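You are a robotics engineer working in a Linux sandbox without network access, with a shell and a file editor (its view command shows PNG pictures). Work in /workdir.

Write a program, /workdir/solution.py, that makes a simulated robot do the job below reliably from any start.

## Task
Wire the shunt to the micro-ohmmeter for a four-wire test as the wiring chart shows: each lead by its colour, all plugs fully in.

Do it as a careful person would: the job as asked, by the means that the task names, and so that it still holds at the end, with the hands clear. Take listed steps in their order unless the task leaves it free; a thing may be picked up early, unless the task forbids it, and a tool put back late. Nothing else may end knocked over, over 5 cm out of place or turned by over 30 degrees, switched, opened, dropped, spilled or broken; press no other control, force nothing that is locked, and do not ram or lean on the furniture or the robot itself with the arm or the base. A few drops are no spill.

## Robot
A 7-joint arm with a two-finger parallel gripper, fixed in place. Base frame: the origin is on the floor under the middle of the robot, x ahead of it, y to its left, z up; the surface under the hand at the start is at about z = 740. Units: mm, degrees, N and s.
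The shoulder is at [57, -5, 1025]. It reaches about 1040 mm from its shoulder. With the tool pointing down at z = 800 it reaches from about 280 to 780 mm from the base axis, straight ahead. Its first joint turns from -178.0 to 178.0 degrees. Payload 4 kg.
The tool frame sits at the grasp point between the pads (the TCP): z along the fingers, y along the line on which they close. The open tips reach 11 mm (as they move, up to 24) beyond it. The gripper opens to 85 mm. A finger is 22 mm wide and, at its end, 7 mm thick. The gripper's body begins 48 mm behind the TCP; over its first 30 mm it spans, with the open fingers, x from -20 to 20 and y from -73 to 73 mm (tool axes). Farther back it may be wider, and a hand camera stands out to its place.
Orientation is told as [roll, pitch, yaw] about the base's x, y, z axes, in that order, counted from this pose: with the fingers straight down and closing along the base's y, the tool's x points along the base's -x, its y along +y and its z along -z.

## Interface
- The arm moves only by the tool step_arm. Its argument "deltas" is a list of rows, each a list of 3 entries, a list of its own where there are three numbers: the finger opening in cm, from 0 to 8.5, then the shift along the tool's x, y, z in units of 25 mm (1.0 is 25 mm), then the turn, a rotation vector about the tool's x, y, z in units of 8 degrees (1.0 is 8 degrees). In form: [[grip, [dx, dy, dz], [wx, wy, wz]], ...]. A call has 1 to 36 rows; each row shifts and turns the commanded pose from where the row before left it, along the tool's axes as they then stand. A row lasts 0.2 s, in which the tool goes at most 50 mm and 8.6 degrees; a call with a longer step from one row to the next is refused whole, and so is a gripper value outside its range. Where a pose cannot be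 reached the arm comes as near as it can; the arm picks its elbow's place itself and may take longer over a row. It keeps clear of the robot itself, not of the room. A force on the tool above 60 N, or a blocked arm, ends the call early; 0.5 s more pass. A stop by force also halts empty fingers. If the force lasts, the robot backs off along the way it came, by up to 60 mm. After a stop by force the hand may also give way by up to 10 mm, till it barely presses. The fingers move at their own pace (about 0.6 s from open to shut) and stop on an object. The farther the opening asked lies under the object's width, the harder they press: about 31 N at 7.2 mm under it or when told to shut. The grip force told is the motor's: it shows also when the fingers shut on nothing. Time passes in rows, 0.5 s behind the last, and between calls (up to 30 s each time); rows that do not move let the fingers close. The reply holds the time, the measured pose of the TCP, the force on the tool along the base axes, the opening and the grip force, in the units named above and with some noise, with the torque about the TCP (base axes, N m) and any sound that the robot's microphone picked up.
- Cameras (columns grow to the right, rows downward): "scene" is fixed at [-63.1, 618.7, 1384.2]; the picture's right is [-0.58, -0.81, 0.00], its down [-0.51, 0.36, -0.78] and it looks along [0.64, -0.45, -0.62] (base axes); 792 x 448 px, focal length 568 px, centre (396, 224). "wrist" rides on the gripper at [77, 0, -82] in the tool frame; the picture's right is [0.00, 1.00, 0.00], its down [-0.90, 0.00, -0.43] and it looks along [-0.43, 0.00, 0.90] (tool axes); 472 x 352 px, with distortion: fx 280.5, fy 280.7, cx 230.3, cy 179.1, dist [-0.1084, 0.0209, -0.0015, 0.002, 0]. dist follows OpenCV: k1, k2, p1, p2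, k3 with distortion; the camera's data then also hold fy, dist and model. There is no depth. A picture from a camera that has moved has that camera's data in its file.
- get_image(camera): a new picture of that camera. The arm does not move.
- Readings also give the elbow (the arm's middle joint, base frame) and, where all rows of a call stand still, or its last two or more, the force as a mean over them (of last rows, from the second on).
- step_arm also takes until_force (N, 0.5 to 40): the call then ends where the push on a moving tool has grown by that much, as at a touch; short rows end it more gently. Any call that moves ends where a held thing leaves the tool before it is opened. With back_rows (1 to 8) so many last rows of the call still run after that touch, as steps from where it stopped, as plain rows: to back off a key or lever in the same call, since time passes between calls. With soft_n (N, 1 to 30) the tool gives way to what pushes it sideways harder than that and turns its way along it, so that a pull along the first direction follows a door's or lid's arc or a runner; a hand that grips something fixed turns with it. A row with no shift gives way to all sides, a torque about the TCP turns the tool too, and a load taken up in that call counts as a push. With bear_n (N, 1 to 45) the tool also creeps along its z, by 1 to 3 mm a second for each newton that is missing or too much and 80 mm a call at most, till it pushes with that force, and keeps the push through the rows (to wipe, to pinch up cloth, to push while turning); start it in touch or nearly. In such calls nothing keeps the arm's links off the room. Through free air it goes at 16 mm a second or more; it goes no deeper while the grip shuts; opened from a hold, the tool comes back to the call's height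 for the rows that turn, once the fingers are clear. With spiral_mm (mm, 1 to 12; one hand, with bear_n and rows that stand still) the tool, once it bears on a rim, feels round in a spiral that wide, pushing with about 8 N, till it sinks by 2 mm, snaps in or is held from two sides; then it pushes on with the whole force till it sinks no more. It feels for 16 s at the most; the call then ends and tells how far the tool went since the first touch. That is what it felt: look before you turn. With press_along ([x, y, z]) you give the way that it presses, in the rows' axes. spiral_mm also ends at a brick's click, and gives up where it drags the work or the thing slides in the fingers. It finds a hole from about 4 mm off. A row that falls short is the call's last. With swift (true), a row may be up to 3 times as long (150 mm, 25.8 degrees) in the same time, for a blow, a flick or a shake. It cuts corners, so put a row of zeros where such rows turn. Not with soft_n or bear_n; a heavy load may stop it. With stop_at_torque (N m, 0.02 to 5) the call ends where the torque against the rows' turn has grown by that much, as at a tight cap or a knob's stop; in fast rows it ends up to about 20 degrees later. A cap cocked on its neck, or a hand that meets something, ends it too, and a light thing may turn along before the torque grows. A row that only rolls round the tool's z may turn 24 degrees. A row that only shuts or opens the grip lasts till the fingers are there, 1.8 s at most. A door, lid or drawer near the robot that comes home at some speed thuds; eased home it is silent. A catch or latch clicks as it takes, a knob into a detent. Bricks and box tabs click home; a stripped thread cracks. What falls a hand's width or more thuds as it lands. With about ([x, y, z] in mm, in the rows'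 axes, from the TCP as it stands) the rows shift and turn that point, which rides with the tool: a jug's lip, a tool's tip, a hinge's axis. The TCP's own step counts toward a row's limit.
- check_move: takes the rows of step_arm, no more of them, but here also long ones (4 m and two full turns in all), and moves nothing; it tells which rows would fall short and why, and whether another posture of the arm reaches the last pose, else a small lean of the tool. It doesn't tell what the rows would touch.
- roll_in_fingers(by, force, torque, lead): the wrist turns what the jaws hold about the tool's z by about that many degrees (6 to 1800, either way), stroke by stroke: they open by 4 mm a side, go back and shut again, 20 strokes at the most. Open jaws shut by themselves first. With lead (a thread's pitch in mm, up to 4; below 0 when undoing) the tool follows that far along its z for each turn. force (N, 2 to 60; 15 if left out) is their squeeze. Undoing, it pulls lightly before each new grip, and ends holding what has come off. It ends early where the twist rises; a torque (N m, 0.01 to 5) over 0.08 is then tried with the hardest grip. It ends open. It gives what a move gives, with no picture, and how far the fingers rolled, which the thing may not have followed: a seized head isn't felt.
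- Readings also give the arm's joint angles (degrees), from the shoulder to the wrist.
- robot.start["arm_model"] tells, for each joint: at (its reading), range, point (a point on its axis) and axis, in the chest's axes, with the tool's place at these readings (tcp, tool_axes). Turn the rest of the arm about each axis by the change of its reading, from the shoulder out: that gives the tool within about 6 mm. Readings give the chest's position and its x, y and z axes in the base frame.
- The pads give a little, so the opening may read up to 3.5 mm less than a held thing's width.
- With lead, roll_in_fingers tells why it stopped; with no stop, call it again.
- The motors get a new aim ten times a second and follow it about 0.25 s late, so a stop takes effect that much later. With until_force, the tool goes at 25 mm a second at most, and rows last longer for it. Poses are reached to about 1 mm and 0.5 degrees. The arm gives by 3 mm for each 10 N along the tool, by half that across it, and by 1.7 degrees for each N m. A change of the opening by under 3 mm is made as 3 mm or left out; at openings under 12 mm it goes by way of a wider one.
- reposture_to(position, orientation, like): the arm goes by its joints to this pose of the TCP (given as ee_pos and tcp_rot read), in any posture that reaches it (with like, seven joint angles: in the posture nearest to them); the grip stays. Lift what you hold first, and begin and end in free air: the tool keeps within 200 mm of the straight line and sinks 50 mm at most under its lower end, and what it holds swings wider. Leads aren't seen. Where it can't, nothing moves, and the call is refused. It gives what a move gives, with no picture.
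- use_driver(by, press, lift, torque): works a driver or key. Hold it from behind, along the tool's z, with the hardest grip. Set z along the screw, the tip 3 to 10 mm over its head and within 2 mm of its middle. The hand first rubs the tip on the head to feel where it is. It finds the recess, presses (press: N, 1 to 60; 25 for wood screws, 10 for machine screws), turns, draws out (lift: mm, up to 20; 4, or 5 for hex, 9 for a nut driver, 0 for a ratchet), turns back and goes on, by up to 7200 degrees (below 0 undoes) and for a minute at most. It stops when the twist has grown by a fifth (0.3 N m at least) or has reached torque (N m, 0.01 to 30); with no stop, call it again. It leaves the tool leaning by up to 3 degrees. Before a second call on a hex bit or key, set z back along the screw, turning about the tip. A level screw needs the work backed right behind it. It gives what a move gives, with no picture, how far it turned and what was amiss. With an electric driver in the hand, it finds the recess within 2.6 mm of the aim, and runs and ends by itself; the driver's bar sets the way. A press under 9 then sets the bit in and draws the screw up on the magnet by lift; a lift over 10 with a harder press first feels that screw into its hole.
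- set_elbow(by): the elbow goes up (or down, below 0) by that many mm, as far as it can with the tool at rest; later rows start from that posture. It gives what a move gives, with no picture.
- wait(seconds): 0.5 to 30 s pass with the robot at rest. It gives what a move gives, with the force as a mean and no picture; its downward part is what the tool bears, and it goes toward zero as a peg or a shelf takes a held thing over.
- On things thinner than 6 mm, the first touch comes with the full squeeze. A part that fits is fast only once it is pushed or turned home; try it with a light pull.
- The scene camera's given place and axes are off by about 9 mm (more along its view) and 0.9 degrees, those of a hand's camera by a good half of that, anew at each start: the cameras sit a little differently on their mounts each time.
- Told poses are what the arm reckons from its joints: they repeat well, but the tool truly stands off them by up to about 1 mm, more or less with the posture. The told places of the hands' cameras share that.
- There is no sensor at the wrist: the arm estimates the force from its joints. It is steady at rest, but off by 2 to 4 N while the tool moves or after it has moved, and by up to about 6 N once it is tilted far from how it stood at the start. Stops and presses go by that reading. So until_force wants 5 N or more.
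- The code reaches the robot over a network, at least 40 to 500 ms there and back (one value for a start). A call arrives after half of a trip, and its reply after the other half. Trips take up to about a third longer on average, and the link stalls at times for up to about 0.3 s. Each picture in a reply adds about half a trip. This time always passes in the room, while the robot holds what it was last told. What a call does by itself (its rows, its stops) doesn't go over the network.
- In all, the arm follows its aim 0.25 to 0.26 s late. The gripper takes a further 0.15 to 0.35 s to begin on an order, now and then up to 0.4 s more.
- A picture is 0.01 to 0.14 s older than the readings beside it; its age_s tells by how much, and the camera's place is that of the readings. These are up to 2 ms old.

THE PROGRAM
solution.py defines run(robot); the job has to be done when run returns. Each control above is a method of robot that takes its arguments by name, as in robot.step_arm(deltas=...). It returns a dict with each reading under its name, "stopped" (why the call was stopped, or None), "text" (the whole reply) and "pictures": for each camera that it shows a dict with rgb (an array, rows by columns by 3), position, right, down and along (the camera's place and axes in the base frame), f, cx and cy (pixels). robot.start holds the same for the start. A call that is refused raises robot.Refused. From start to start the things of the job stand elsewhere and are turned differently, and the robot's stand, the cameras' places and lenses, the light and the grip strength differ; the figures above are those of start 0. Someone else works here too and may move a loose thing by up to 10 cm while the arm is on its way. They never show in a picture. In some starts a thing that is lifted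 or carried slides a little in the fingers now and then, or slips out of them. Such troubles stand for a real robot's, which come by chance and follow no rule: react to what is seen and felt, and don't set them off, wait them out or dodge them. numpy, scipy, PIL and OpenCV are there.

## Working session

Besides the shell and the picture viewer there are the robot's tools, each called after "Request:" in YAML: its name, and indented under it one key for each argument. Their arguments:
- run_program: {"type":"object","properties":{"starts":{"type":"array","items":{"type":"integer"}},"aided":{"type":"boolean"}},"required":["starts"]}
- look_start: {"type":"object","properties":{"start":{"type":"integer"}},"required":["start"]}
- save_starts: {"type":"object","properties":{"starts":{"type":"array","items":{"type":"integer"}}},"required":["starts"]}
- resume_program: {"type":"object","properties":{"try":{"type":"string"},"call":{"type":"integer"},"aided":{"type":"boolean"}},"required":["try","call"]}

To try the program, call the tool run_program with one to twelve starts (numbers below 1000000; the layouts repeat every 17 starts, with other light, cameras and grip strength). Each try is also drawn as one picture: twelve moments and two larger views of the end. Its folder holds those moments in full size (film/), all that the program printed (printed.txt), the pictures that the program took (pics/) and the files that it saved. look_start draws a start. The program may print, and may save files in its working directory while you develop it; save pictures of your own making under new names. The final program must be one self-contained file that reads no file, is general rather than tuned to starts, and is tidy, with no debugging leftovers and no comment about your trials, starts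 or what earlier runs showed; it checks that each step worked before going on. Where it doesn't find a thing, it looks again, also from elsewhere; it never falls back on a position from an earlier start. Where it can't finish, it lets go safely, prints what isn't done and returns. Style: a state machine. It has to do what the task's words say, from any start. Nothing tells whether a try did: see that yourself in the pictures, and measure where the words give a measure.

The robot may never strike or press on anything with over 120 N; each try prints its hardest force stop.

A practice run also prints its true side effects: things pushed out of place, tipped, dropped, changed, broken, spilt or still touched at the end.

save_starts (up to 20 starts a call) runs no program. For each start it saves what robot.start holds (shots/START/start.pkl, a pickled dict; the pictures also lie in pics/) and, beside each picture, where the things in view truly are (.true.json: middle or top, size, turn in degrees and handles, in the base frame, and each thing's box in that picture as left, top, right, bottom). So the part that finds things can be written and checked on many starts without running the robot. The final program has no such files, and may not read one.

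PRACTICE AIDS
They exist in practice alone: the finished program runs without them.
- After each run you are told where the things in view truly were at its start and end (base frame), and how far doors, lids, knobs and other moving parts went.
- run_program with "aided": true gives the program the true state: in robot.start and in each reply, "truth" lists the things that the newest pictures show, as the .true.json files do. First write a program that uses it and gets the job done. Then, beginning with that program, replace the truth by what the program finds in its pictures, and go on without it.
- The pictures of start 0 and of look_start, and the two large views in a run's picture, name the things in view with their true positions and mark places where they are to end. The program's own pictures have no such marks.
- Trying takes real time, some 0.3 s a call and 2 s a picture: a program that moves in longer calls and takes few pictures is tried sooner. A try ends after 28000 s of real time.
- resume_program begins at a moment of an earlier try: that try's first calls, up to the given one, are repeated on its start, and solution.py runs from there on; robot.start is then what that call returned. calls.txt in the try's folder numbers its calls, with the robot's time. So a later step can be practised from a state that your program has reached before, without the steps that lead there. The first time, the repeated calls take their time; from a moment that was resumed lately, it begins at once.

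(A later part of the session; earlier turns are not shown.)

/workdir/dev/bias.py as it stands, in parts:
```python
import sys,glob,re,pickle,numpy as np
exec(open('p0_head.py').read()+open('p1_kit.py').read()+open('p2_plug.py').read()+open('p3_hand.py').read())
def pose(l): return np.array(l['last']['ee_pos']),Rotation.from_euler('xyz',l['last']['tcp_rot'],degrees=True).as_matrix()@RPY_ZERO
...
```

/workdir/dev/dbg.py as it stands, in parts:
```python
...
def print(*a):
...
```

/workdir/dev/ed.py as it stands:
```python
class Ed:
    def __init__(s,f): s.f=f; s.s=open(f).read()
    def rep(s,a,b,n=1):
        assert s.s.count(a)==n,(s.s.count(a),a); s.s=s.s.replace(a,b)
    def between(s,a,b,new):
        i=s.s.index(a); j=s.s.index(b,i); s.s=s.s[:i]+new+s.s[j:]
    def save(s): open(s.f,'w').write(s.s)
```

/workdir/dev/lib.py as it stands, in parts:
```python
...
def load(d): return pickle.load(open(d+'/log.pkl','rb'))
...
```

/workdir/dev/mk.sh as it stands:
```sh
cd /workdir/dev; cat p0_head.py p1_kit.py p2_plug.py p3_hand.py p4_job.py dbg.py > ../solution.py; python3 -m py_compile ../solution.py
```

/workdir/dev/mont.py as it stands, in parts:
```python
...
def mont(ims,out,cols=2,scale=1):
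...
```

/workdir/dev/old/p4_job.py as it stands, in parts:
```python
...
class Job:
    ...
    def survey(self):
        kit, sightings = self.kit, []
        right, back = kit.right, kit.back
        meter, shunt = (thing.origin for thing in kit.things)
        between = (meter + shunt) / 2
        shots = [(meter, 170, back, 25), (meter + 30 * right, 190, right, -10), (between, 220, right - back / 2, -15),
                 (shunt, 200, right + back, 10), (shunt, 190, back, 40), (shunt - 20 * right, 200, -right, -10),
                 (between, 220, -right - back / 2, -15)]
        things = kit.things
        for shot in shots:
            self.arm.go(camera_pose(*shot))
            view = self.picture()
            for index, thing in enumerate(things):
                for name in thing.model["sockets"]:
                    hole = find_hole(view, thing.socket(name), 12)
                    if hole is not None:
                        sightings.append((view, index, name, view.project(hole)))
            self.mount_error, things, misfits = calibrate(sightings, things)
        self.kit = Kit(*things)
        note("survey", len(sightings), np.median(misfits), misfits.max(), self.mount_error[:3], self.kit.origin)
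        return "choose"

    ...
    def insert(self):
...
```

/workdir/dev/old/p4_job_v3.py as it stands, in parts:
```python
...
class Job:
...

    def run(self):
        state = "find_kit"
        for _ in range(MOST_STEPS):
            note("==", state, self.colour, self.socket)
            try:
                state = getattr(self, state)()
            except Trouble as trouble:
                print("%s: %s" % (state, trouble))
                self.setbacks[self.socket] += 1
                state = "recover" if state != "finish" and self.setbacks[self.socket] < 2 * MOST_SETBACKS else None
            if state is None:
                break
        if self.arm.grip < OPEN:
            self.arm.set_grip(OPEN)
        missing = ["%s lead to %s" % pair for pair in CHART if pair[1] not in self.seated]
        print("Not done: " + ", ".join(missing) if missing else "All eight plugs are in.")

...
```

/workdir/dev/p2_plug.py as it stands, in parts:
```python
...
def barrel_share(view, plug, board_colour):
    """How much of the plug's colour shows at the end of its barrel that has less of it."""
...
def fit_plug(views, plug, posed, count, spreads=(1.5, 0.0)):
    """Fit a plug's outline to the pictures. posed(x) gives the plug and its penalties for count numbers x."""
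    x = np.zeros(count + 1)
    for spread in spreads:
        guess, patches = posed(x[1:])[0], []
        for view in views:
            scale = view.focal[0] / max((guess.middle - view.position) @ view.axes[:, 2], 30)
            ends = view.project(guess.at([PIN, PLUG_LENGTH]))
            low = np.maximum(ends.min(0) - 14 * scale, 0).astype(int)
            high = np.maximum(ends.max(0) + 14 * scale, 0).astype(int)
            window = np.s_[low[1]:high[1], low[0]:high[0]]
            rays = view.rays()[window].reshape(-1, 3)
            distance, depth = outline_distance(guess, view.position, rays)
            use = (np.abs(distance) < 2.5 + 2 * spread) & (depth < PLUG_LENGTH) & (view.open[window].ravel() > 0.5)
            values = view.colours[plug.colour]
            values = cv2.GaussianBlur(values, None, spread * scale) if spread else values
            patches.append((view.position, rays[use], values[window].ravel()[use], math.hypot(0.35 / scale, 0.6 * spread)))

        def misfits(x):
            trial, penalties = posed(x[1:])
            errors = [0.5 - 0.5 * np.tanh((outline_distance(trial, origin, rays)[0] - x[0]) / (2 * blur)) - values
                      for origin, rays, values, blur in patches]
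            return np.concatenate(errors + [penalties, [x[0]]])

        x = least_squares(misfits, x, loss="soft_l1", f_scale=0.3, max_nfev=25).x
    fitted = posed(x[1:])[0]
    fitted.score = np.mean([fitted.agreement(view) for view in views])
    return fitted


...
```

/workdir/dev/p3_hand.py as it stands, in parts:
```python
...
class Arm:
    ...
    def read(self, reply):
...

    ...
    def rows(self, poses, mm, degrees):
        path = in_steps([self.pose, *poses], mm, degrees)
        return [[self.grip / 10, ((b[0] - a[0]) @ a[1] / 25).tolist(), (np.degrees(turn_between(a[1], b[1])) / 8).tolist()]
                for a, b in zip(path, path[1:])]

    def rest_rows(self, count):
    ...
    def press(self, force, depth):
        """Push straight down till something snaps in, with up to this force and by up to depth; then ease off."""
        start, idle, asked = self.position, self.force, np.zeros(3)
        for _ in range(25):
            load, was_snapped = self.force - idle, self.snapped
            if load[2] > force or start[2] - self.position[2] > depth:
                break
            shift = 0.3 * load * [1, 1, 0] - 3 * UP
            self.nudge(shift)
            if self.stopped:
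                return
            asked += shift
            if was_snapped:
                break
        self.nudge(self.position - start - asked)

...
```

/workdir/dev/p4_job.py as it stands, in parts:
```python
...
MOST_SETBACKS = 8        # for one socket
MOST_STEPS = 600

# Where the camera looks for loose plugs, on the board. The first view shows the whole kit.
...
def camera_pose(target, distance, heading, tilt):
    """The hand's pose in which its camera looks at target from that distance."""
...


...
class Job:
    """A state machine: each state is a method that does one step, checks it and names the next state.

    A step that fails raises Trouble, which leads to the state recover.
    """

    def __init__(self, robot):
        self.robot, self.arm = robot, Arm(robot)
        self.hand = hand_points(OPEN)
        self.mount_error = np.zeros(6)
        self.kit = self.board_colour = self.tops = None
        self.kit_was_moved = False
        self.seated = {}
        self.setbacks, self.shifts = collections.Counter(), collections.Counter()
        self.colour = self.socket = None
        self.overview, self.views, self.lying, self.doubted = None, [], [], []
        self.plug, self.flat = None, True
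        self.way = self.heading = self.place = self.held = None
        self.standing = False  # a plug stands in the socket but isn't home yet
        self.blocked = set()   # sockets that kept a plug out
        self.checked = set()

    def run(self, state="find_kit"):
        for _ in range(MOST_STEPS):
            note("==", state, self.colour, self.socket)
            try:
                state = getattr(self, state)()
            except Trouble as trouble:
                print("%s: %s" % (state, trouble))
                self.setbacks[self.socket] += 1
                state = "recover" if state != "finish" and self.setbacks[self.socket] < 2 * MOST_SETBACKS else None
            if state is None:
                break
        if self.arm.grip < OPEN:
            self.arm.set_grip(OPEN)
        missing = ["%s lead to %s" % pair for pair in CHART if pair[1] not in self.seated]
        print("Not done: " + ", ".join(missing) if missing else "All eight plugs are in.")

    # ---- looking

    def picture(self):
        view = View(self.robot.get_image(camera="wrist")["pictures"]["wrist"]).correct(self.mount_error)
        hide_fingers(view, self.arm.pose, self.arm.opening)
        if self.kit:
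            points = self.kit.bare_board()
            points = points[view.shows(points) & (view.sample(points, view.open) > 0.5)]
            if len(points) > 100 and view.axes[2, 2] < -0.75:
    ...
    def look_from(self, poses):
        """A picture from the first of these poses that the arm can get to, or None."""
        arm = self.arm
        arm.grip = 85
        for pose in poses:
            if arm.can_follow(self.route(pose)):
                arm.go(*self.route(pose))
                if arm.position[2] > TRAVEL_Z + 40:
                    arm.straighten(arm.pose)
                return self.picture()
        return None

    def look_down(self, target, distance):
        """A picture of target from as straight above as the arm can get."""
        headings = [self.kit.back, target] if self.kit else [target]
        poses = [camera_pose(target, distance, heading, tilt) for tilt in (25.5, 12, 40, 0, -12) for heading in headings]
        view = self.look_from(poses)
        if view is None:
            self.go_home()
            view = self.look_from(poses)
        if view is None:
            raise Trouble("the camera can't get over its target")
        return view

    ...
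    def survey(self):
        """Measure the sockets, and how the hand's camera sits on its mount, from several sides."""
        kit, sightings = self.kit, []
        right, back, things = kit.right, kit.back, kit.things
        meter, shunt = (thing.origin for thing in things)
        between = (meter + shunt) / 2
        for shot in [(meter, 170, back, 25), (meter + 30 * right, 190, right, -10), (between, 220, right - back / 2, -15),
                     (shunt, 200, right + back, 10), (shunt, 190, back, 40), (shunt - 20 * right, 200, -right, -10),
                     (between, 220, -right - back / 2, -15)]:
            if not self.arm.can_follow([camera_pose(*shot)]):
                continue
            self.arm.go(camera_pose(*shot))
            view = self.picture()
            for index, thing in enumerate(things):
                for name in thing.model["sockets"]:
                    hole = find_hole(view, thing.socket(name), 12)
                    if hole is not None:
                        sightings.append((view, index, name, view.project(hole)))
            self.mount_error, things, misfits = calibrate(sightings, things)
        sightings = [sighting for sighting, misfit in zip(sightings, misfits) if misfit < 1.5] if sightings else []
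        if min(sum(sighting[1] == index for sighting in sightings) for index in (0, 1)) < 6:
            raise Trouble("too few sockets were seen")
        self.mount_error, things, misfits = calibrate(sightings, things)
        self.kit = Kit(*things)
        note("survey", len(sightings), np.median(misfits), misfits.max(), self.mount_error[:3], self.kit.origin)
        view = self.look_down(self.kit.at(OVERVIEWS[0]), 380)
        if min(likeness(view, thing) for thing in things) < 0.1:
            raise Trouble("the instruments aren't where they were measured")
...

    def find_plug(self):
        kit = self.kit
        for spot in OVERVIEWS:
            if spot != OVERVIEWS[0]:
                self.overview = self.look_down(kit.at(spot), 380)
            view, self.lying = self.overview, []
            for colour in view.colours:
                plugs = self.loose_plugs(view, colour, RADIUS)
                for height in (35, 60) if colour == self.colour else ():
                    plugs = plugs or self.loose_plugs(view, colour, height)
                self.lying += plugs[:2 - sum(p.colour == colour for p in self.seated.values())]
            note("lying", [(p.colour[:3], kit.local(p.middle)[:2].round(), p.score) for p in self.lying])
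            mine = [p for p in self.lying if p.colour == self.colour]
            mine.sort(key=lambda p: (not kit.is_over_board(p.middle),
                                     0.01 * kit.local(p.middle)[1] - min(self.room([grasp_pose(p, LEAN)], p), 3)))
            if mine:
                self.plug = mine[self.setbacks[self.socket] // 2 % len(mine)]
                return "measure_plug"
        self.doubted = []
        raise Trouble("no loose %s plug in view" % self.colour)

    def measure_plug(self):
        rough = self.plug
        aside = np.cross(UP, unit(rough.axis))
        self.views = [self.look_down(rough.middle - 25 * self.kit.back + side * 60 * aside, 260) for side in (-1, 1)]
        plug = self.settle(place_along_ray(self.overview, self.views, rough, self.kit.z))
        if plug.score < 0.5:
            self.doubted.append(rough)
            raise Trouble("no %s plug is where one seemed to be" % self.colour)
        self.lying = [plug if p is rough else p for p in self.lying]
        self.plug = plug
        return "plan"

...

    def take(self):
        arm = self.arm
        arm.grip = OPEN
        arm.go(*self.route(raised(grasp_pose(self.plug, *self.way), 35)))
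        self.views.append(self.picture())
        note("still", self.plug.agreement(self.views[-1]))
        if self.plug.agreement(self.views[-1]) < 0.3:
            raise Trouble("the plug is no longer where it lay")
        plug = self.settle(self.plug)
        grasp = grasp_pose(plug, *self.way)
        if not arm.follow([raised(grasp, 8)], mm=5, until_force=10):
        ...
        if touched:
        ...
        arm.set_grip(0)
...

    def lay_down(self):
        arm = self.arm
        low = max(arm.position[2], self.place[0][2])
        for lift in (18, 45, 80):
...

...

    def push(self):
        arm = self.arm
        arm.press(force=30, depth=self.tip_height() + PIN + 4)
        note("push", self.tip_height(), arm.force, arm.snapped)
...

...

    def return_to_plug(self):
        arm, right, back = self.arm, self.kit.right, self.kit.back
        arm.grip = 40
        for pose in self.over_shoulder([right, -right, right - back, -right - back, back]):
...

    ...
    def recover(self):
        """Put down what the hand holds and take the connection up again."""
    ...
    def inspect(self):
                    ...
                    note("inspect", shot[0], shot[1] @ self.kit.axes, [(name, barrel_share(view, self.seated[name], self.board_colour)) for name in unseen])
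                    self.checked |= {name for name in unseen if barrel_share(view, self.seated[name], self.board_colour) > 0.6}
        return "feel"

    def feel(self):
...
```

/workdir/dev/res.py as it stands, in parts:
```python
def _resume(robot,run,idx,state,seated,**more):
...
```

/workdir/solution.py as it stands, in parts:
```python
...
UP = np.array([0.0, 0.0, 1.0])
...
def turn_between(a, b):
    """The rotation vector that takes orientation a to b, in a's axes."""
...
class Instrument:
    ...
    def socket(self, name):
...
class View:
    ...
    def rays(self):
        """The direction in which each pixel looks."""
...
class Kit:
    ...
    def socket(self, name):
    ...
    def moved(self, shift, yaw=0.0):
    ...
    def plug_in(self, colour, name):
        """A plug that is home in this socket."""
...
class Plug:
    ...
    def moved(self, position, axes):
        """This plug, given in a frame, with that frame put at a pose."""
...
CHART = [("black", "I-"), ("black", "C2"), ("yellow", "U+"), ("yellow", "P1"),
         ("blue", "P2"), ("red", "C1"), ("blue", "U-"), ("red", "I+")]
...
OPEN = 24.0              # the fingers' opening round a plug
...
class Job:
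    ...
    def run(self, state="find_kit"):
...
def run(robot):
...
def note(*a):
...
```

```bash
cd /workdir/runs; ls | tail -15; ls 023_start109; grep -n "press_home" -A14 023_start109/trace.txt | head -80
```

```text
019_start44
019_start50
020_start25
021_start25
022_start25
023_start100
023_start101
023_start102
023_start103
023_start104
023_start105
023_start106
023_start107
023_start108
023_start109
calls.txt
film
film.png
log.pkl
pics
printed.txt
solution.py
trace.txt
89:== press_home yellow U+ @166
90-shoulder 35.71 8.0 
91-    step_arm ['heard: snap', 'stopped in row 2: the force on the tool passed its limit at 60 N (the readings are from after the stop); the commanded pose is now the measured one']
92-pressed 31.31 8.0 True 
93-== release yellow U+ @177
94-== choose yellow U+ @180
95-== check_kit yellow P1 @180
96-== find_plug yellow P1 @183
97-lying [['red', [60.0, -124.0], 1.0], ['red', [60.0, -84.0], 1.0], ['yel', [-63.0, -85.0], 0.96], ['blu', [59.0, -4.0], 1.0], ['blu', [59.0, -44.0], 1.0]] 
98-== measure_plug yellow P1 @183
99-free fit [353.66, 369.67, 753.12] [0.9, -0.44, -0.03] 1.0 True 
100-== plan yellow P1 @189
101-room 45.0 20.38 -119.23 
102-== take yellow P1 @190
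103-still 1.0 
```

```bash
cd /workdir/runs; sed -n 160,182p 023_start109/calls.txt | cut -c1-260; sed -n 78,92p 023_start109/trace.txt; grep -h "pressed\|^shoulder" 023_*/trace.txt | head -60
```

```text
160 246.6 s get_image
161 247.9 s step_arm
162 249.2 s step_arm
163 250.4 s step_arm
164 251.8 s step_arm
165 251.9 s check_move
166 254.9 s step_arm
167 256.3 s step_arm
168 258.9 s step_arm
169 264.7 s step_arm
170 266.2 s step_arm
171 267.4 s step_arm
172 268.6 s step_arm
173 269.8 s step_arm
174 271.1 s step_arm
175 272.3 s step_arm
176 273.3 s step_arm
177 273.4 s get_image
178 274.9 s step_arm
179 277.3 s step_arm
180 279.9 s step_arm
181 280.0 s check_move
182 285.1 s step_arm
touch [0.3, 0.69, -0.5] True 
held 12.9 [18.09, 0.0, 45.55] 0.77 
== carry yellow U+ @141
== aim yellow U+ @142
over 0.79 -2.7 False 
== enter yellow U+ @144
near 0.78 
entry -6.2 0 0 [0.5, 2.0, 0.2] False 
== push yellow U+ @147
push -22.63 [0.5, 3.9, -1.2] False 
sideways 0.6 
== press_home yellow U+ @166
shoulder 35.71 8.0 
    step_arm ['heard: snap', 'stopped in row 2: the force on the tool passed its limit at 60 N (the readings are from after the stop); the commanded pose is now the measured one']
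pressed 31.31 8.0 True 
shoulder 34.09 8.8 
pressed 30.19 8.8 True 
shoulder 35.71 8.0 
pressed 31.31 8.0 True 
```

```bash
cd /workdir; python3 - <<'E'
import json,glob
f=sorted(glob.glob('shots/0/pics/*.true.json'))
print(f)
for t in json.load(open(f[0])) if isinstance(json.load(open(f[0])),list) else json.load(open(f[0])).values():
    print(str(t)[:260])
E
cat runs/023_start109/printed.txt | cut -c1-400 | head -30
```

```text
['shots/0/pics/000_scene.true.json', 'shots/0/pics/000_wrist.true.json']
0.0
[{'name': 'red test lead', 'centre': [605.0, 95.0, 750.0], 'corners': [[702.0, 17.0, 750.0], [522.0, 207.0, 754.0], [493.0, 178.0, 754.0], [684.0, -4.0, 750.0]], 'top_z': 754.0, 'box': [393, 159, 436, 245]}, {'name': 'red banana plug', 'centre': [475.0, 197.0,
8 {}
```

```bash
cd /workdir; head -40 runs/023_start101/trace.txt; python3 - <<'E'
import pickle
L=pickle.load(open('/workdir/runs/023_start101/log.pkl','rb'))
for i,e in enumerate(L[:26]): print(i,e['tag'],e['n'])
E
```

```text
== find_kit None None @0
== survey None None @6
survey 30 0.19 0.79 [1.13, 0.39, 3.9] [522.49, 243.89, 748.29] 
== choose None None @31
== check_kit black I- @31
== find_plug black I- @34
lying [['red', [61.0, -126.0], 1.0], ['red', [60.0, -86.0], 1.0], ['yel', [-59.0, -126.0], 1.0], ['yel', [-60.0, -85.0], 1.0], ['blu', [61.0, -46.0], 1.0], ['blu', [60.0, -6.0], 0.99], ['bla', [-61.0, -46.0], 0.86], ['bla', [-60.0, -6.0], 0.76]] 
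== measure_plug black I- @34
free fit [453.74, 246.72, 752.89] [1.0, 0.0, -0.02] 0.8 True 
== plan black I- @40
room 45.0 8.59 -73.79 
== take black I- @41
still 0.83 
free fit [453.46, 246.94, 752.78] [1.0, 0.01, -0.04] 0.81 True 
touch [0.37, 0.3, -1.03] True 
held 12.7 [18.25, 0.0, 45.27] 0.51 
== carry black I- @48
== aim black I- @49
over 0.63 -1.91 False 
== enter black I- @51
near 0.76 
entry -2.19 0 0 [0.9, 0.4, -0.1] False 
entry -8.59 2 0 [2.8, 1.4, -3.4] False 
== push black I- @57
    step_arm ['heard: snap']
push -17.59 [1.9, 4.1, -0.8] True 
== release black I- @66
== choose black I- @69
== check_kit black C2 @69
== find_plug black C2 @73
lying [['red', [60.0, -86.0], 1.0], ['red', [59.0, -126.0], 0.99], ['yel', [-60.0, -85.0], 0.99], ['yel', [-60.0, -125.0], 0.98], ['blu', [61.0, -46.0], 1.0], ['blu', [61.0, -5.0], 1.0], ['bla', [-60.0, -4.0], 0.76]] 
== measure_plug black C2 @73
free fit [481.66, 276.25, 754.04] [1.0, -0.01, 0.01] 0.76 True 
== plan black C2 @79
room 45.0 -17.61 -75.86 
room 37.0 -13.13 -75.67 
== plan_shift black C2 @79
shift [0, 14, 1] [-90.0, -50.0, 6.5] [1.0, 0.0, 0.0] 
== take black C2 @80
still 0.54 
0 find_kit None None 3
1 find_kit None None 6
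2 survey None None 9
3 survey None None 12
4 survey None None 15
5 survey None None 18
6 survey None None 21
7 survey None None 24
8 survey None None 27
9 survey None None 31
10 check_kit black I- 34
11 measure_plug black I- 37
12 measure_plug black I- 40
13 take black I- 43
14 take black I- 48
15 aim black I- 50
16 enter black I- 52
17 push black I- 66
18 check_kit black C2 73
19 measure_plug black C2 76
20 measure_plug black C2 79
21 take black C2 82
22 take black C2 87
23 lay_down black C2 92
24 check_kit black C2 99
25 measure_plug black C2 102
```

```bash
cd /workdir; python3 - <<'E'
import json,glob
d=json.load(open('shots/0/pics/000_scene.true.json'))
print(d.keys())
for k,v in d.items():
    if isinstance(v,list):
        for t in v: print({a:b for a,b in t.items() if a not in('corners','box')})
E
```

```text
dict_keys(['time_s', 'things'])
{'name': 'red test lead', 'centre': [605.0, 95.0, 750.0], 'top_z': 754.0}
{'name': 'red banana plug', 'centre': [475.0, 197.0, 754.0], 'size': [13.0, 13.0, 57.0], 'yaw': 45.0, 'tilt': 90, 'foot_top_z': [748.0, 761.0]}
{'name': 'red banana plug', 'centre': [503.0, 225.0, 754.0], 'size': [13.0, 13.0, 57.0], 'yaw': -135.0, 'tilt': 90, 'foot_top_z': [748.0, 761.0]}
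{'name': 'black test lead', 'centre': [356.0, 457.0, 750.0], 'top_z': 754.0}
{'name': 'black banana plug', 'centre': [458.0, 326.0, 754.0], 'size': [13.0, 13.0, 57.0], 'yaw': -135.0, 'tilt': 90, 'foot_top_z': [748.0, 761.0]}
{'name': 'black banana plug', 'centre': [487.0, 355.0, 754.0], 'size': [13.0, 13.0, 57.0], 'yaw': 45.0, 'tilt': 90, 'foot_top_z': [748.0, 761.0]}
{'name': 'yellow test lead', 'centre': [300.0, 400.0, 750.0], 'top_z': 754.0}
{'name': 'yellow banana plug', 'centre': [402.0, 270.0, 754.0], 'size': [13.0, 13.0, 57.0], 'yaw': -135.0, 'tilt': 90, 'foot_top_z': [748.0, 761.0]}
{'name': 'yellow banana plug', 'centre': [430.0, 298.0, 754.0], 'size': [13.0, 13.0, 57.0], 'yaw': -135.0, 'tilt': 90, 'foot_top_z': [748.0, 761.0]}
{'name': 'blue test lead', 'centre': [662.0, 152.0, 750.0], 'top_z': 754.0}
{'name': 'blue banana plug', 'centre': [531.0, 254.0, 754.0], 'size': [13.0, 13.0, 57.0], 'yaw': -135.0, 'tilt': 90, 'foot_top_z': [748.0, 761.0]}
{'name': 'blue banana plug', 'centre': [560.0, 282.0, 754.0], 'size': [13.0, 13.0, 57.0], 'yaw': -135.0, 'tilt': 90, 'foot_top_z': [748.0, 761.0]}
{'name': 'shunt kit board', 'centre': [527.0, 322.0, 744.0], 'size': [720.0, 320.0, 8.0], 'yaw': -45.0, 'tilt': 0, 'foot_top_z': [740.0, 748.0]}
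```

```bash
cd /workdir; ls shots | tr '\n' ' '; cat dev/lib.py dev/mont.py; python3 - <<'E'
import sys; sys.path.insert(0,'/workdir/dev')
import cv2,glob,numpy as np
from mont import mont
ims=[]
for s in range(17):
    f=f'/workdir/shots/{s}/pics/000_scene.png'
    im=cv2.imread(f)
    if im is None: print('no',s); continue
    cv2.putText(im,str(s),(5,30),0,1,(255,0,255),2); ims.append(im)
mont(ims,'/workdir/pics/a.png',4,.6)
E
```

```text
0 1 10 11 12 13 14 15 16 2 3 4 5 6 7 8 9 import pickle,glob,numpy as np
src=''.join(open(f'/workdir/dev/{n}.py').read() for n in('p0_head','p1_kit','p2_plug','p3_hand','p4_job'))
def note(*a): pass
exec(src)
np.set_printoptions(suppress=True,precision=2,linewidth=200)
def load(d): return pickle.load(open(d+'/log.pkl','rb'))
def pose_of(e): return np.array(e['last']['ee_pos'],float), Rotation.from_euler('xyz',e['last']['tcp_rot'],degrees=True).as_matrix()@RPY_ZERO
def kit_of(e): return Kit(*[Instrument(m,o,y) for m,(o,y) in zip((METER,SHUNT),e['things'])])
def view_of(e):
    v=View(e['pic']).correct(e['err']); hide_fingers(v,pose_of(e),e['last']['opening'])
    if e['board'] is not None: v.colours=colour_maps(v.rgb,e['board'],v.focal[0]/max(v.position[2]-748,120))
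    return v
import sys,cv2,numpy as np
def mont(ims,out,cols=2,scale=1):
    ims=[cv2.resize(i,None,fx=scale,fy=scale,interpolation=cv2.INTER_CUBIC) if scale!=1 else i for i in ims]
    h=max(i.shape[0] for i in ims);w=max(i.shape[1] for i in ims)
    W=np.zeros((h*((len(ims)+cols-1)//cols),w*cols,3),np.uint8)
    for j,i in enumerate(ims): W[(j//cols)*h:(j//cols)*h+i.shape[0],(j%cols)*w:(j%cols)*w+i.shape[1]]=i
    cv2.imwrite(out,W)
if __name__=='__main__':
    mont([cv2.imread(f) for f in sys.argv[4:]],sys.argv[1],int(sys.argv[2]),float(sys.argv[3]))
```

View /workdir/pics/a.png

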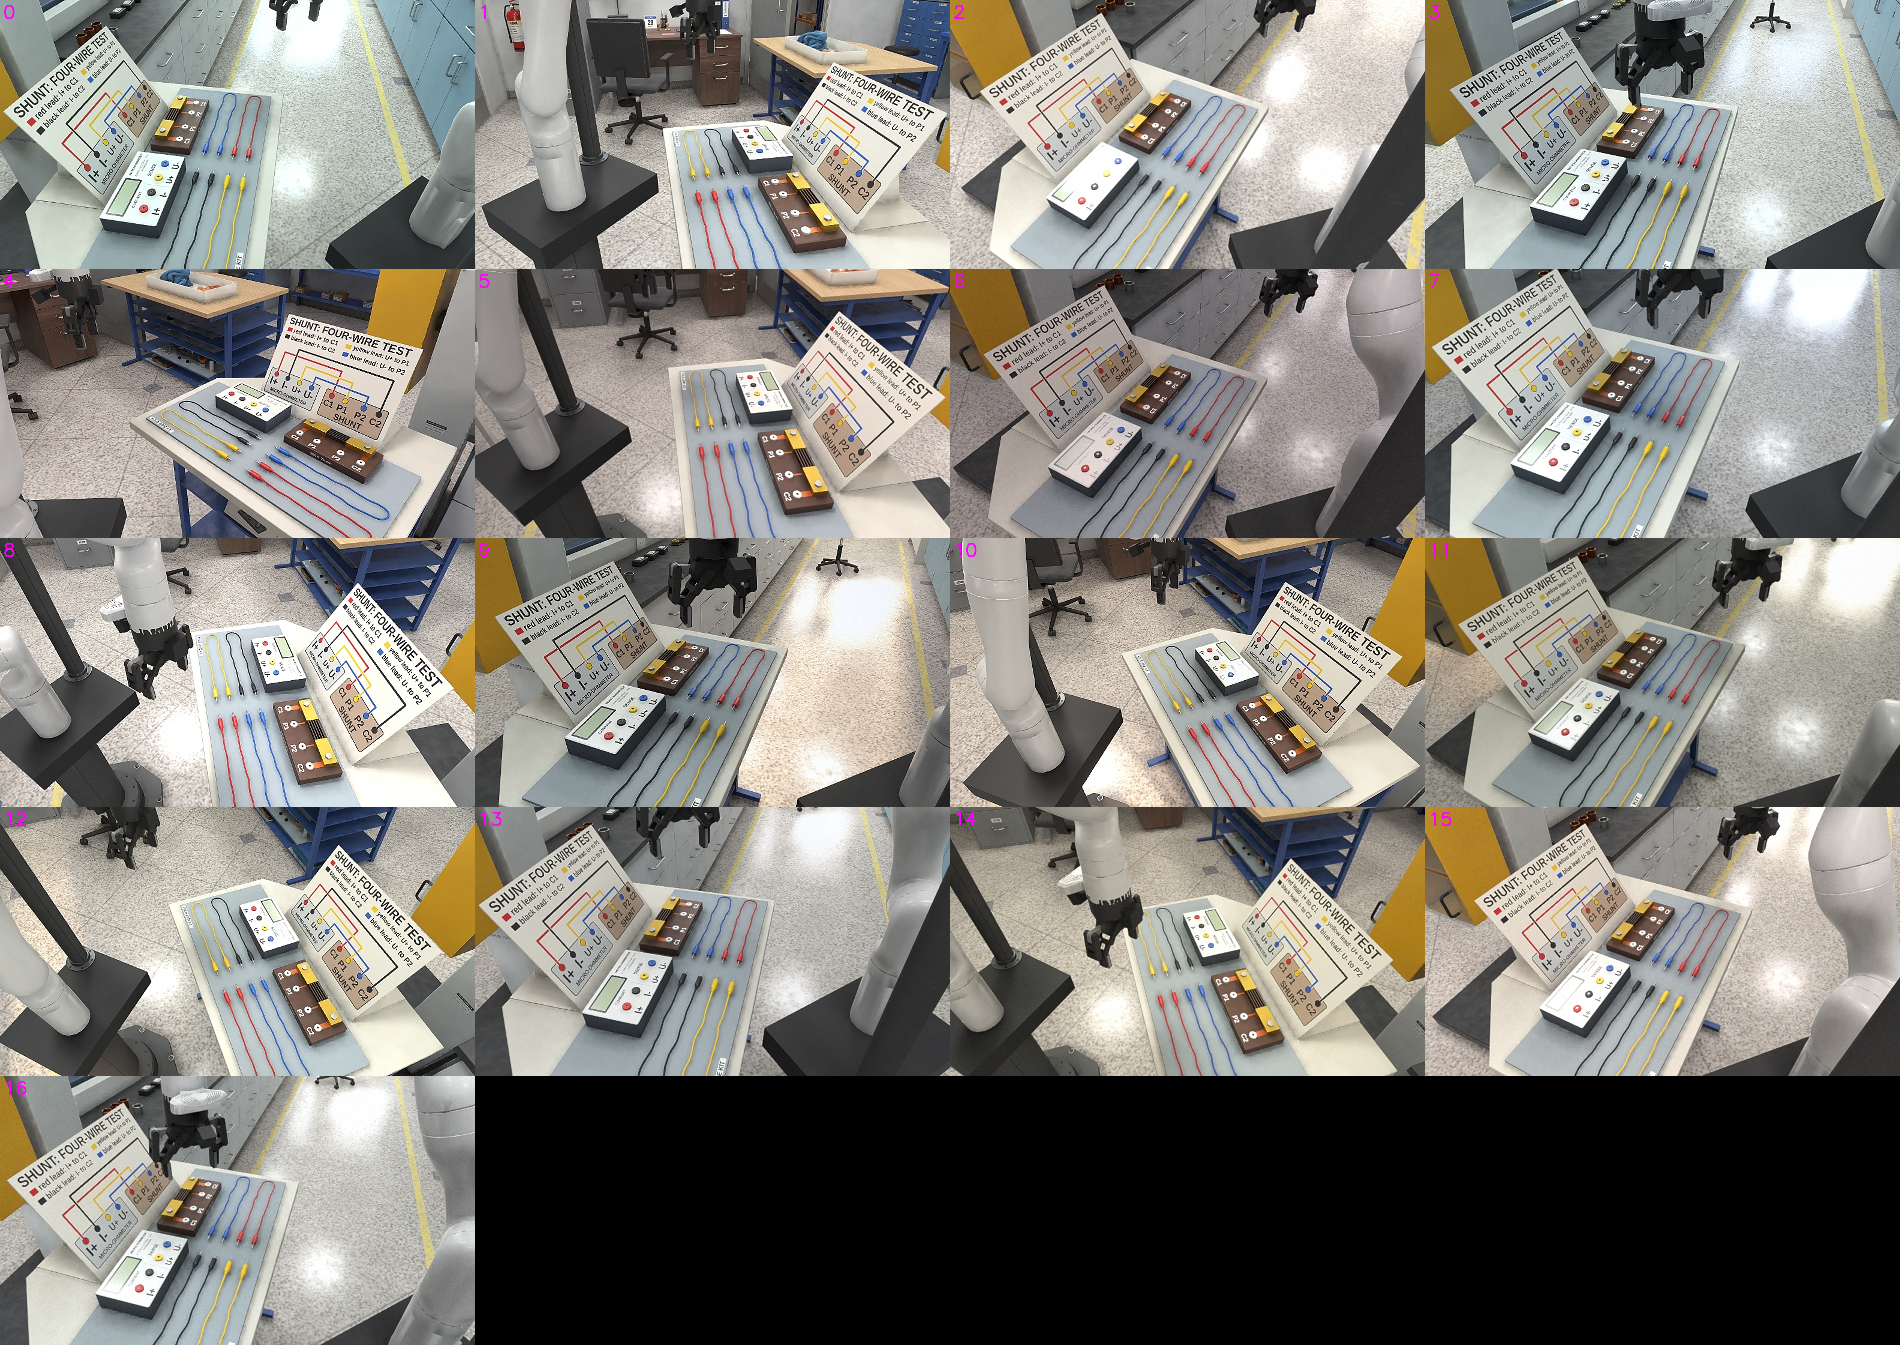

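```bash
cd /workdir/dev; cp ../solution.py old/solution_dev_023.py; python3 - <<'E'
from ed import Ed
e=Ed('p3_hand.py')
e.rep("shift = 0.3 * load * [1, 1, 0] - 3 * UP","shift = 0.3 * load * [1, 1, 0] - (3 if load[2] < 30 else 2) * UP")
e.save()
E
sh mk.sh; cat res.py >> ../solution.py; cat >> ../solution.py <<'E'

def _run(robot):
    j=_resume(robot,'023_start101',18,'choose',['I-'])
    true=j.kit
    j.kit=j.kit.moved(np.array([55.,-60,0]),math.radians(12)); j.seated={'I-':j.kit.plug_in('black','I-')}
    j.held=None; j.arm.grip=OPEN
    global MOST_STEPS
    MOST_STEPS=48
    j.run('choose')
    note('left', [j.kit.socket(n)-true.socket(n) for _,n in CHART])
E
python3 -m py_compile ../solution.py; sed -n 68,72p ../runs/023_start101/calls.txt
```

```text
68 94.4 s step_arm
69 98.3 s step_arm
70 98.5 s check_move
71 104.7 s step_arm
72 106.7 s reposture_to
```

Request:
resume_program:
  try: "023_start101"
  call: 69

```text
start 101: the program ran to its end; ended at 362 s after 157 calls; force stops 0; side effects: kelvin blue lead is still touched; picture: runs/024_start101/film.png
truly, at the start (base frame, mm): red test lead middle [606.0, 18.0, 750.0]; red banana plug middle [473.0, 117.0, 754.0], turned 47.0 degrees; red banana plug middle [501.0, 146.0, 754.0], turned -134.0 degrees; black test lead middle [349.0, 374.0, 750.0]; black banana plug middle [454.0, 246.0, 754.0], turned -134.0 degrees; black banana plug middle [482.0, 275.0, 754.0], turned 47.0 degrees; yellow test lead middle [294.0, 316.0, 750.0]; yellow banana plug middle [399.0, 188.0, 754.0], turned -139.0 degrees; yellow banana plug middle [426.0, 217.0, 754.0], turned -134.0 degrees; blue test lead middle [661.0, 76.0, 750.0]; blue banana plug middle [529.0, 175.0, 754.0],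 turned -134.0 degrees; blue banana plug middle [556.0, 204.0, 754.0], turned -134.0 degrees
truly, at the end (base frame, mm): red test lead middle [606.0, 18.0, 750.0]; red banana plug middle [473.0, 117.0, 755.0], turned 47.0 degrees; red banana plug middle [501.0, 146.0, 755.0], turned -136.0 degrees; black test lead middle [577.0, 285.0, 818.0]; black banana plug middle [453.0, 399.0, 815.0], turned -85.0 degrees; black banana plug middle [739.0, 130.0, 791.0], turned -87.0 degrees; yellow test lead middle [502.0, 314.0, 822.0]; yellow banana plug middle [486.0, 367.0, 815.0], turned -90.0 degrees; yellow banana plug middle [649.0, 216.0, 791.0], turned -77.0 degrees; blue test lead middle [619.0, 104.0, 785.0]; blue banana plug middle [711.0, 167.0, 841.0], turned 88.0 degrees; blue banana plug middle [558.0, 206.0, 755.0], turned -132.0 degrees; mounted shunt middle [688.0, 206.0, 770.0], turned -44.0 degrees; shunt kit board middle [522.0, 243.0, 744.0], turned -44.0 degrees; wiring chart middle [732.0, 414.0, 873.0], turned -45.0 degrees; micro-ohmmeter middle [486.0, 400.0, 775.0], turned -44.0 degrees
4 {}
```

```bash
cd /workdir/runs; grep -v "^lying\|^free fit\|^room\|^still\|^touch\|^held\|^near" 024_start101/trace.txt | cut -c1-260
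```

```text
== choose black C2 @0
== check_kit black C2 @0
kit moved [-55.12, 61.01, 0.0] 
== find_plug black C2 @3
== measure_plug black C2 @3
== plan black C2 @9
== plan_shift black C2 @9
shift [0, 14, 1] [-90.0, -50.0, 6.5] [1.0, 0.0, 0.0] 
== take black C2 @10
== lay_down black C2 @17
== choose black C2 @25
== check_kit black C2 @25
== find_plug black C2 @29
== measure_plug black C2 @29
== plan black C2 @35
== take black C2 @36
== carry black C2 @43
== aim black C2 @44
over 0.55 -2.2 False 
== enter black C2 @46
entry -12.53 0 0 [1.4, -2.5, 4.7] False 
== push black C2 @49
    step_arm ['heard: snap']
push -17.86 [3.0, -0.4, 4.2] True 
== release black C2 @55
== choose black C2 @58
== check_kit yellow U+ @58
== find_plug yellow U+ @61
== measure_plug yellow U+ @61
   check: would fall short: row 3 (row 3: joint 4 at its end (1 is at the shoulder); short by 20.0 mm and 0.0 degrees; no clear posture reaches the last pose from here; i
   check: would fall short: row 3 (row 3: joint 4 at its end (1 is at the shoulder); short by 31.0 mm and 0.0 degrees; no clear posture reaches the last pose from here; i
== plan yellow U+ @69
== take yellow U+ @70
== carry yellow U+ @77
== aim yellow U+ @78
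over 0.77 -1.47 False 
== enter yellow U+ @80
entry -6.27 0 0 [3.2, 1.5, 2.6] False 
== push yellow U+ @83
    step_arm ['heard: snap']
push -18.23 [1.6, 1.0, 2.5] True 
== release yellow U+ @94
== choose yellow U+ @97
== check_kit yellow P1 @97
== find_plug yellow P1 @100
== measure_plug yellow P1 @100
== plan yellow P1 @106
== take yellow P1 @107
== carry yellow P1 @114
== aim yellow P1 @115
over 0.77 -1.57 False 
== enter yellow P1 @117
entry -6.0 0 0 [2.0, 1.9, 1.8] False 
== push yellow P1 @120
    step_arm ['heard: snap']
push -18.57 [6.0, -0.3, 0.1] True 
== release yellow P1 @132
== choose yellow P1 @135
== check_kit blue P2 @135
== find_plug blue P2 @139
== measure_plug blue P2 @139
== plan blue P2 @145
   check: would fall short: row 22, 23, 24, 25, 26, 27 (row 22: joint 6 at its end (1 is at the shoulder); short by 6.0 mm and 32.0 degrees; another posture of the arm re
== take blue P2 @147
== carry blue P2 @154
Not done: blue lead to P2, red lead to C1, blue lead to U-, red lead to I+
left [[-0.13, -0.42, 0.0], [-0.13, -0.42, 0.0], [-0.13, -0.42, 0.0], [-0.13, -0.42, 0.0], [-0.13, -0.42, 0.0], [-0.13, -0.42, 0.0], [-0.13, -0.42, 0.0], [-0.13, -0.42, 0.0]] 
```

```bash
cd /workdir/dev; python3 - <<'E'
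from ed import Ed
e=Ed('p4_job.py')
e.rep("MOST_STEPS = 600\n","")
e.between('    """A state machine: each state','    def __init__(self, robot):\n        self.robot, self.arm','''    """A state machine: each state is a method that does one step, checks it and names the next state.

    At first:       find_kit, survey
    For each plug:  choose, check_kit, find_plug, measure_plug, plan, take, carry, aim, enter, push, release
    Where needed:   plan_shift and lay_down, for a plug that lies badly
                    wipe, for a cord over the socket
                    return_to_plug, press_home and pull_out, for a plug that hasn't snapped in
    At the end:     inspect, feel, finish

    A step that fails counts as a setback for its socket and leads to the state recover.
    """

''')
e.between('    def run(self, state="find_kit"):','    # ---- looking','''    def run(self, state="find_kit"):
        while state:
            note("==", state, self.colour, self.socket)
            try:
                state = getattr(self, state)()
            except (Trouble, ValueError, cv2.error) as trouble:
                print("%s: %s" % (state, trouble))
                self.setbacks[self.socket] += 1
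                state = "recover" if state != "finish" and self.setbacks[self.socket] < 2 * MOST_SETBACKS else None
        missing = ["%s lead to %s" % pair for pair in CHART if pair[1] not in self.seated]
        print("Not done: " + ", ".join(missing) if missing else "All eight plugs are in.")

''')
e.rep('''        poses = [camera_pose(target, distance, heading, tilt) for tilt in (25.5, 12, 40, 0, -12) for heading in headings]
''','''        poses = [camera_pose(target, distance, heading, tilt)
                 for tilt in (25.5, 12, 40, 0, -12) for heading in headings]
''')
e.rep('''        for shot in [(meter, 170, back, 25), (meter + 30 * right, 190, right, -10), (between, 220, right - back / 2, -15),
                     (shunt, 200, right + back, 10), (shunt, 190, back, 40), (shunt - 20 * right, 200, -right, -10),
                     (between, 220, -right - back / 2, -15)]:
''','''        shots = [(meter, 170, back, 25), (meter + 30 * right, 190, right, -10), (between, 220, right - back / 2, -15),
                 (shunt, 200, right + back, 10), (shunt, 190, back, 40), (shunt - 20 * right, 200, -right, -10),
                 (between, 220, -right - back / 2, -15)]
        for shot in shots:
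''')
e.rep("kit, sightings = self.kit, []\n        right, back, things","kit, sightings, misfits = self.kit, [], []\n        right, back, things")
e.rep("if misfit < 1.5] if sightings else []","if misfit < 1.5]")
e.rep('''                    self.checked |= {name for name in unseen if barrel_share(view, self.seated[name], self.board_colour) > 0.6}
''','''                    self.checked |= {name for name in unseen
                                     if barrel_share(view, self.seated[name], self.board_colour) > 0.6}
''')
e.rep('''        self.checked = set()

''','''        self.checked = set()   # sockets whose plug was seen or felt at the end

''')
e.rep('''    def find_plug(self):
''','''    def find_plug(self):
        """Look over the board for the loose plugs and pick one of the wanted colour."""
''')
e.rep('''    def measure_plug(self):
''','''    def measure_plug(self):
        """Get the plug's pose from two close pictures."""
''')
e.rep('''    def take(self):
''','''    def take(self):
        """Look at the plug once more from just above, feel down to what it lies on and close the fingers."""
''')
e.rep('''    def lay_down(self):
''','''    def lay_down(self):
        """Put the held plug down at its place on the board."""
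''')
e.rep('''    def push(self):
''','''    def push(self):
        """Push the plug in by its barrel till it snaps."""
''')
e.rep('''    def return_to_plug(self):
''','''    def return_to_plug(self):
        """Bring the open fingers down round a plug that stands in its socket."""
''')
e.save()
e=Ed('p2_plug.py')
e.rep('''            patches.append((view.position, rays[use], values[window].ravel()[use], math.hypot(0.35 / scale, 0.6 * spread)))
''','''            blur = math.hypot(0.35 / scale, 0.6 * spread)
            patches.append((view.position, rays[use], values[window].ravel()[use], blur))
''')
e.save()
e=Ed('p3_hand.py')
e.rep('''        return [[self.grip / 10, ((b[0] - a[0]) @ a[1] / 25).tolist(), (np.degrees(turn_between(a[1], b[1])) / 8).tolist()]
                for a, b in zip(path, path[1:])]
''','''        steps = [((b[0] - a[0]) @ a[1], np.degrees(turn_between(a[1], b[1]))) for a, b in zip(path, path[1:])]
        return [[self.grip / 10, (shift / 25).tolist(), (spin / 8).tolist()] for shift, spin in steps]
''')
e.save()
E
cat > final.py <<'E'
import re
parts=[open(f'/workdir/dev/{n}.py').read().rstrip('\n')+'\n' for n in('p0_head','p1_kit','p2_plug','p3_hand','p4_job')]
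src=parts[0]+''.join('\n\n'+p.lstrip('\n') for p in parts[1:])
lines=[l for l in src.split('\n') if not re.match(r'\s*note\(',l) and l.strip()!='self.picture()' and '# DEV' not in l]
src='\n'.join(lines)
a='    def run(self, state="find_kit"):\n'; assert a in src
src=src.replace(a,'    def run(self):\n        state = "find_kit"\n')
open('/workdir/solution.py','w').write(src)
E
python3 final.py; cd ..; python3 -m py_compile solution.py; wc solution.py; awk 'length>120{print FILENAME": "FNR": "length}' solution.py; grep -n "note\|DEV\|truth\|pickle\|open(" solution.py; python3 -m pyflakes solution.py 2>&1 | head; python3 - <<'E'
import ast,re,collections
s=open('/workdir/solution.py').read(); t=ast.parse(s)
names=[n.name for n in ast.walk(t) if isinstance(n,(ast.FunctionDef,ast.ClassDef))]+[x.id for n in t.body if isinstance(n,ast.Assign) for x in ast.walk(n) if isinstance(x,ast.Name) and isinstance(x.ctx,ast.Store)]
for n in names:
    if len(re.findall(r'\b'+n+r'\b',s))<2: print('unused',n)
for f in ast.walk(t):
    if isinstance(f,ast.FunctionDef):
        st={x.id for x in ast.walk(f) if isinstance(x,ast.Name) and isinstance(x.ctx,ast.Store)}|{a.arg for a in f.args.args}
        ld={x.id for x in ast.walk(f) if isinstance(x,ast.Name) and isinstance(x.ctx,ast.Load)}
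        if st-ld-{'_','self'}: print(f.name,st-ld)
at=collections.Counter((type(x.ctx).__name__,x.attr) for x in ast.walk(t) if isinstance(x,ast.Attribute))
print([a for (c,a) in at if c=='Store' and ('Load',a) not in at])
E
```

```text
 1349  7763 64570 solution.py
python3.13: No module named pyflakes
[]
```

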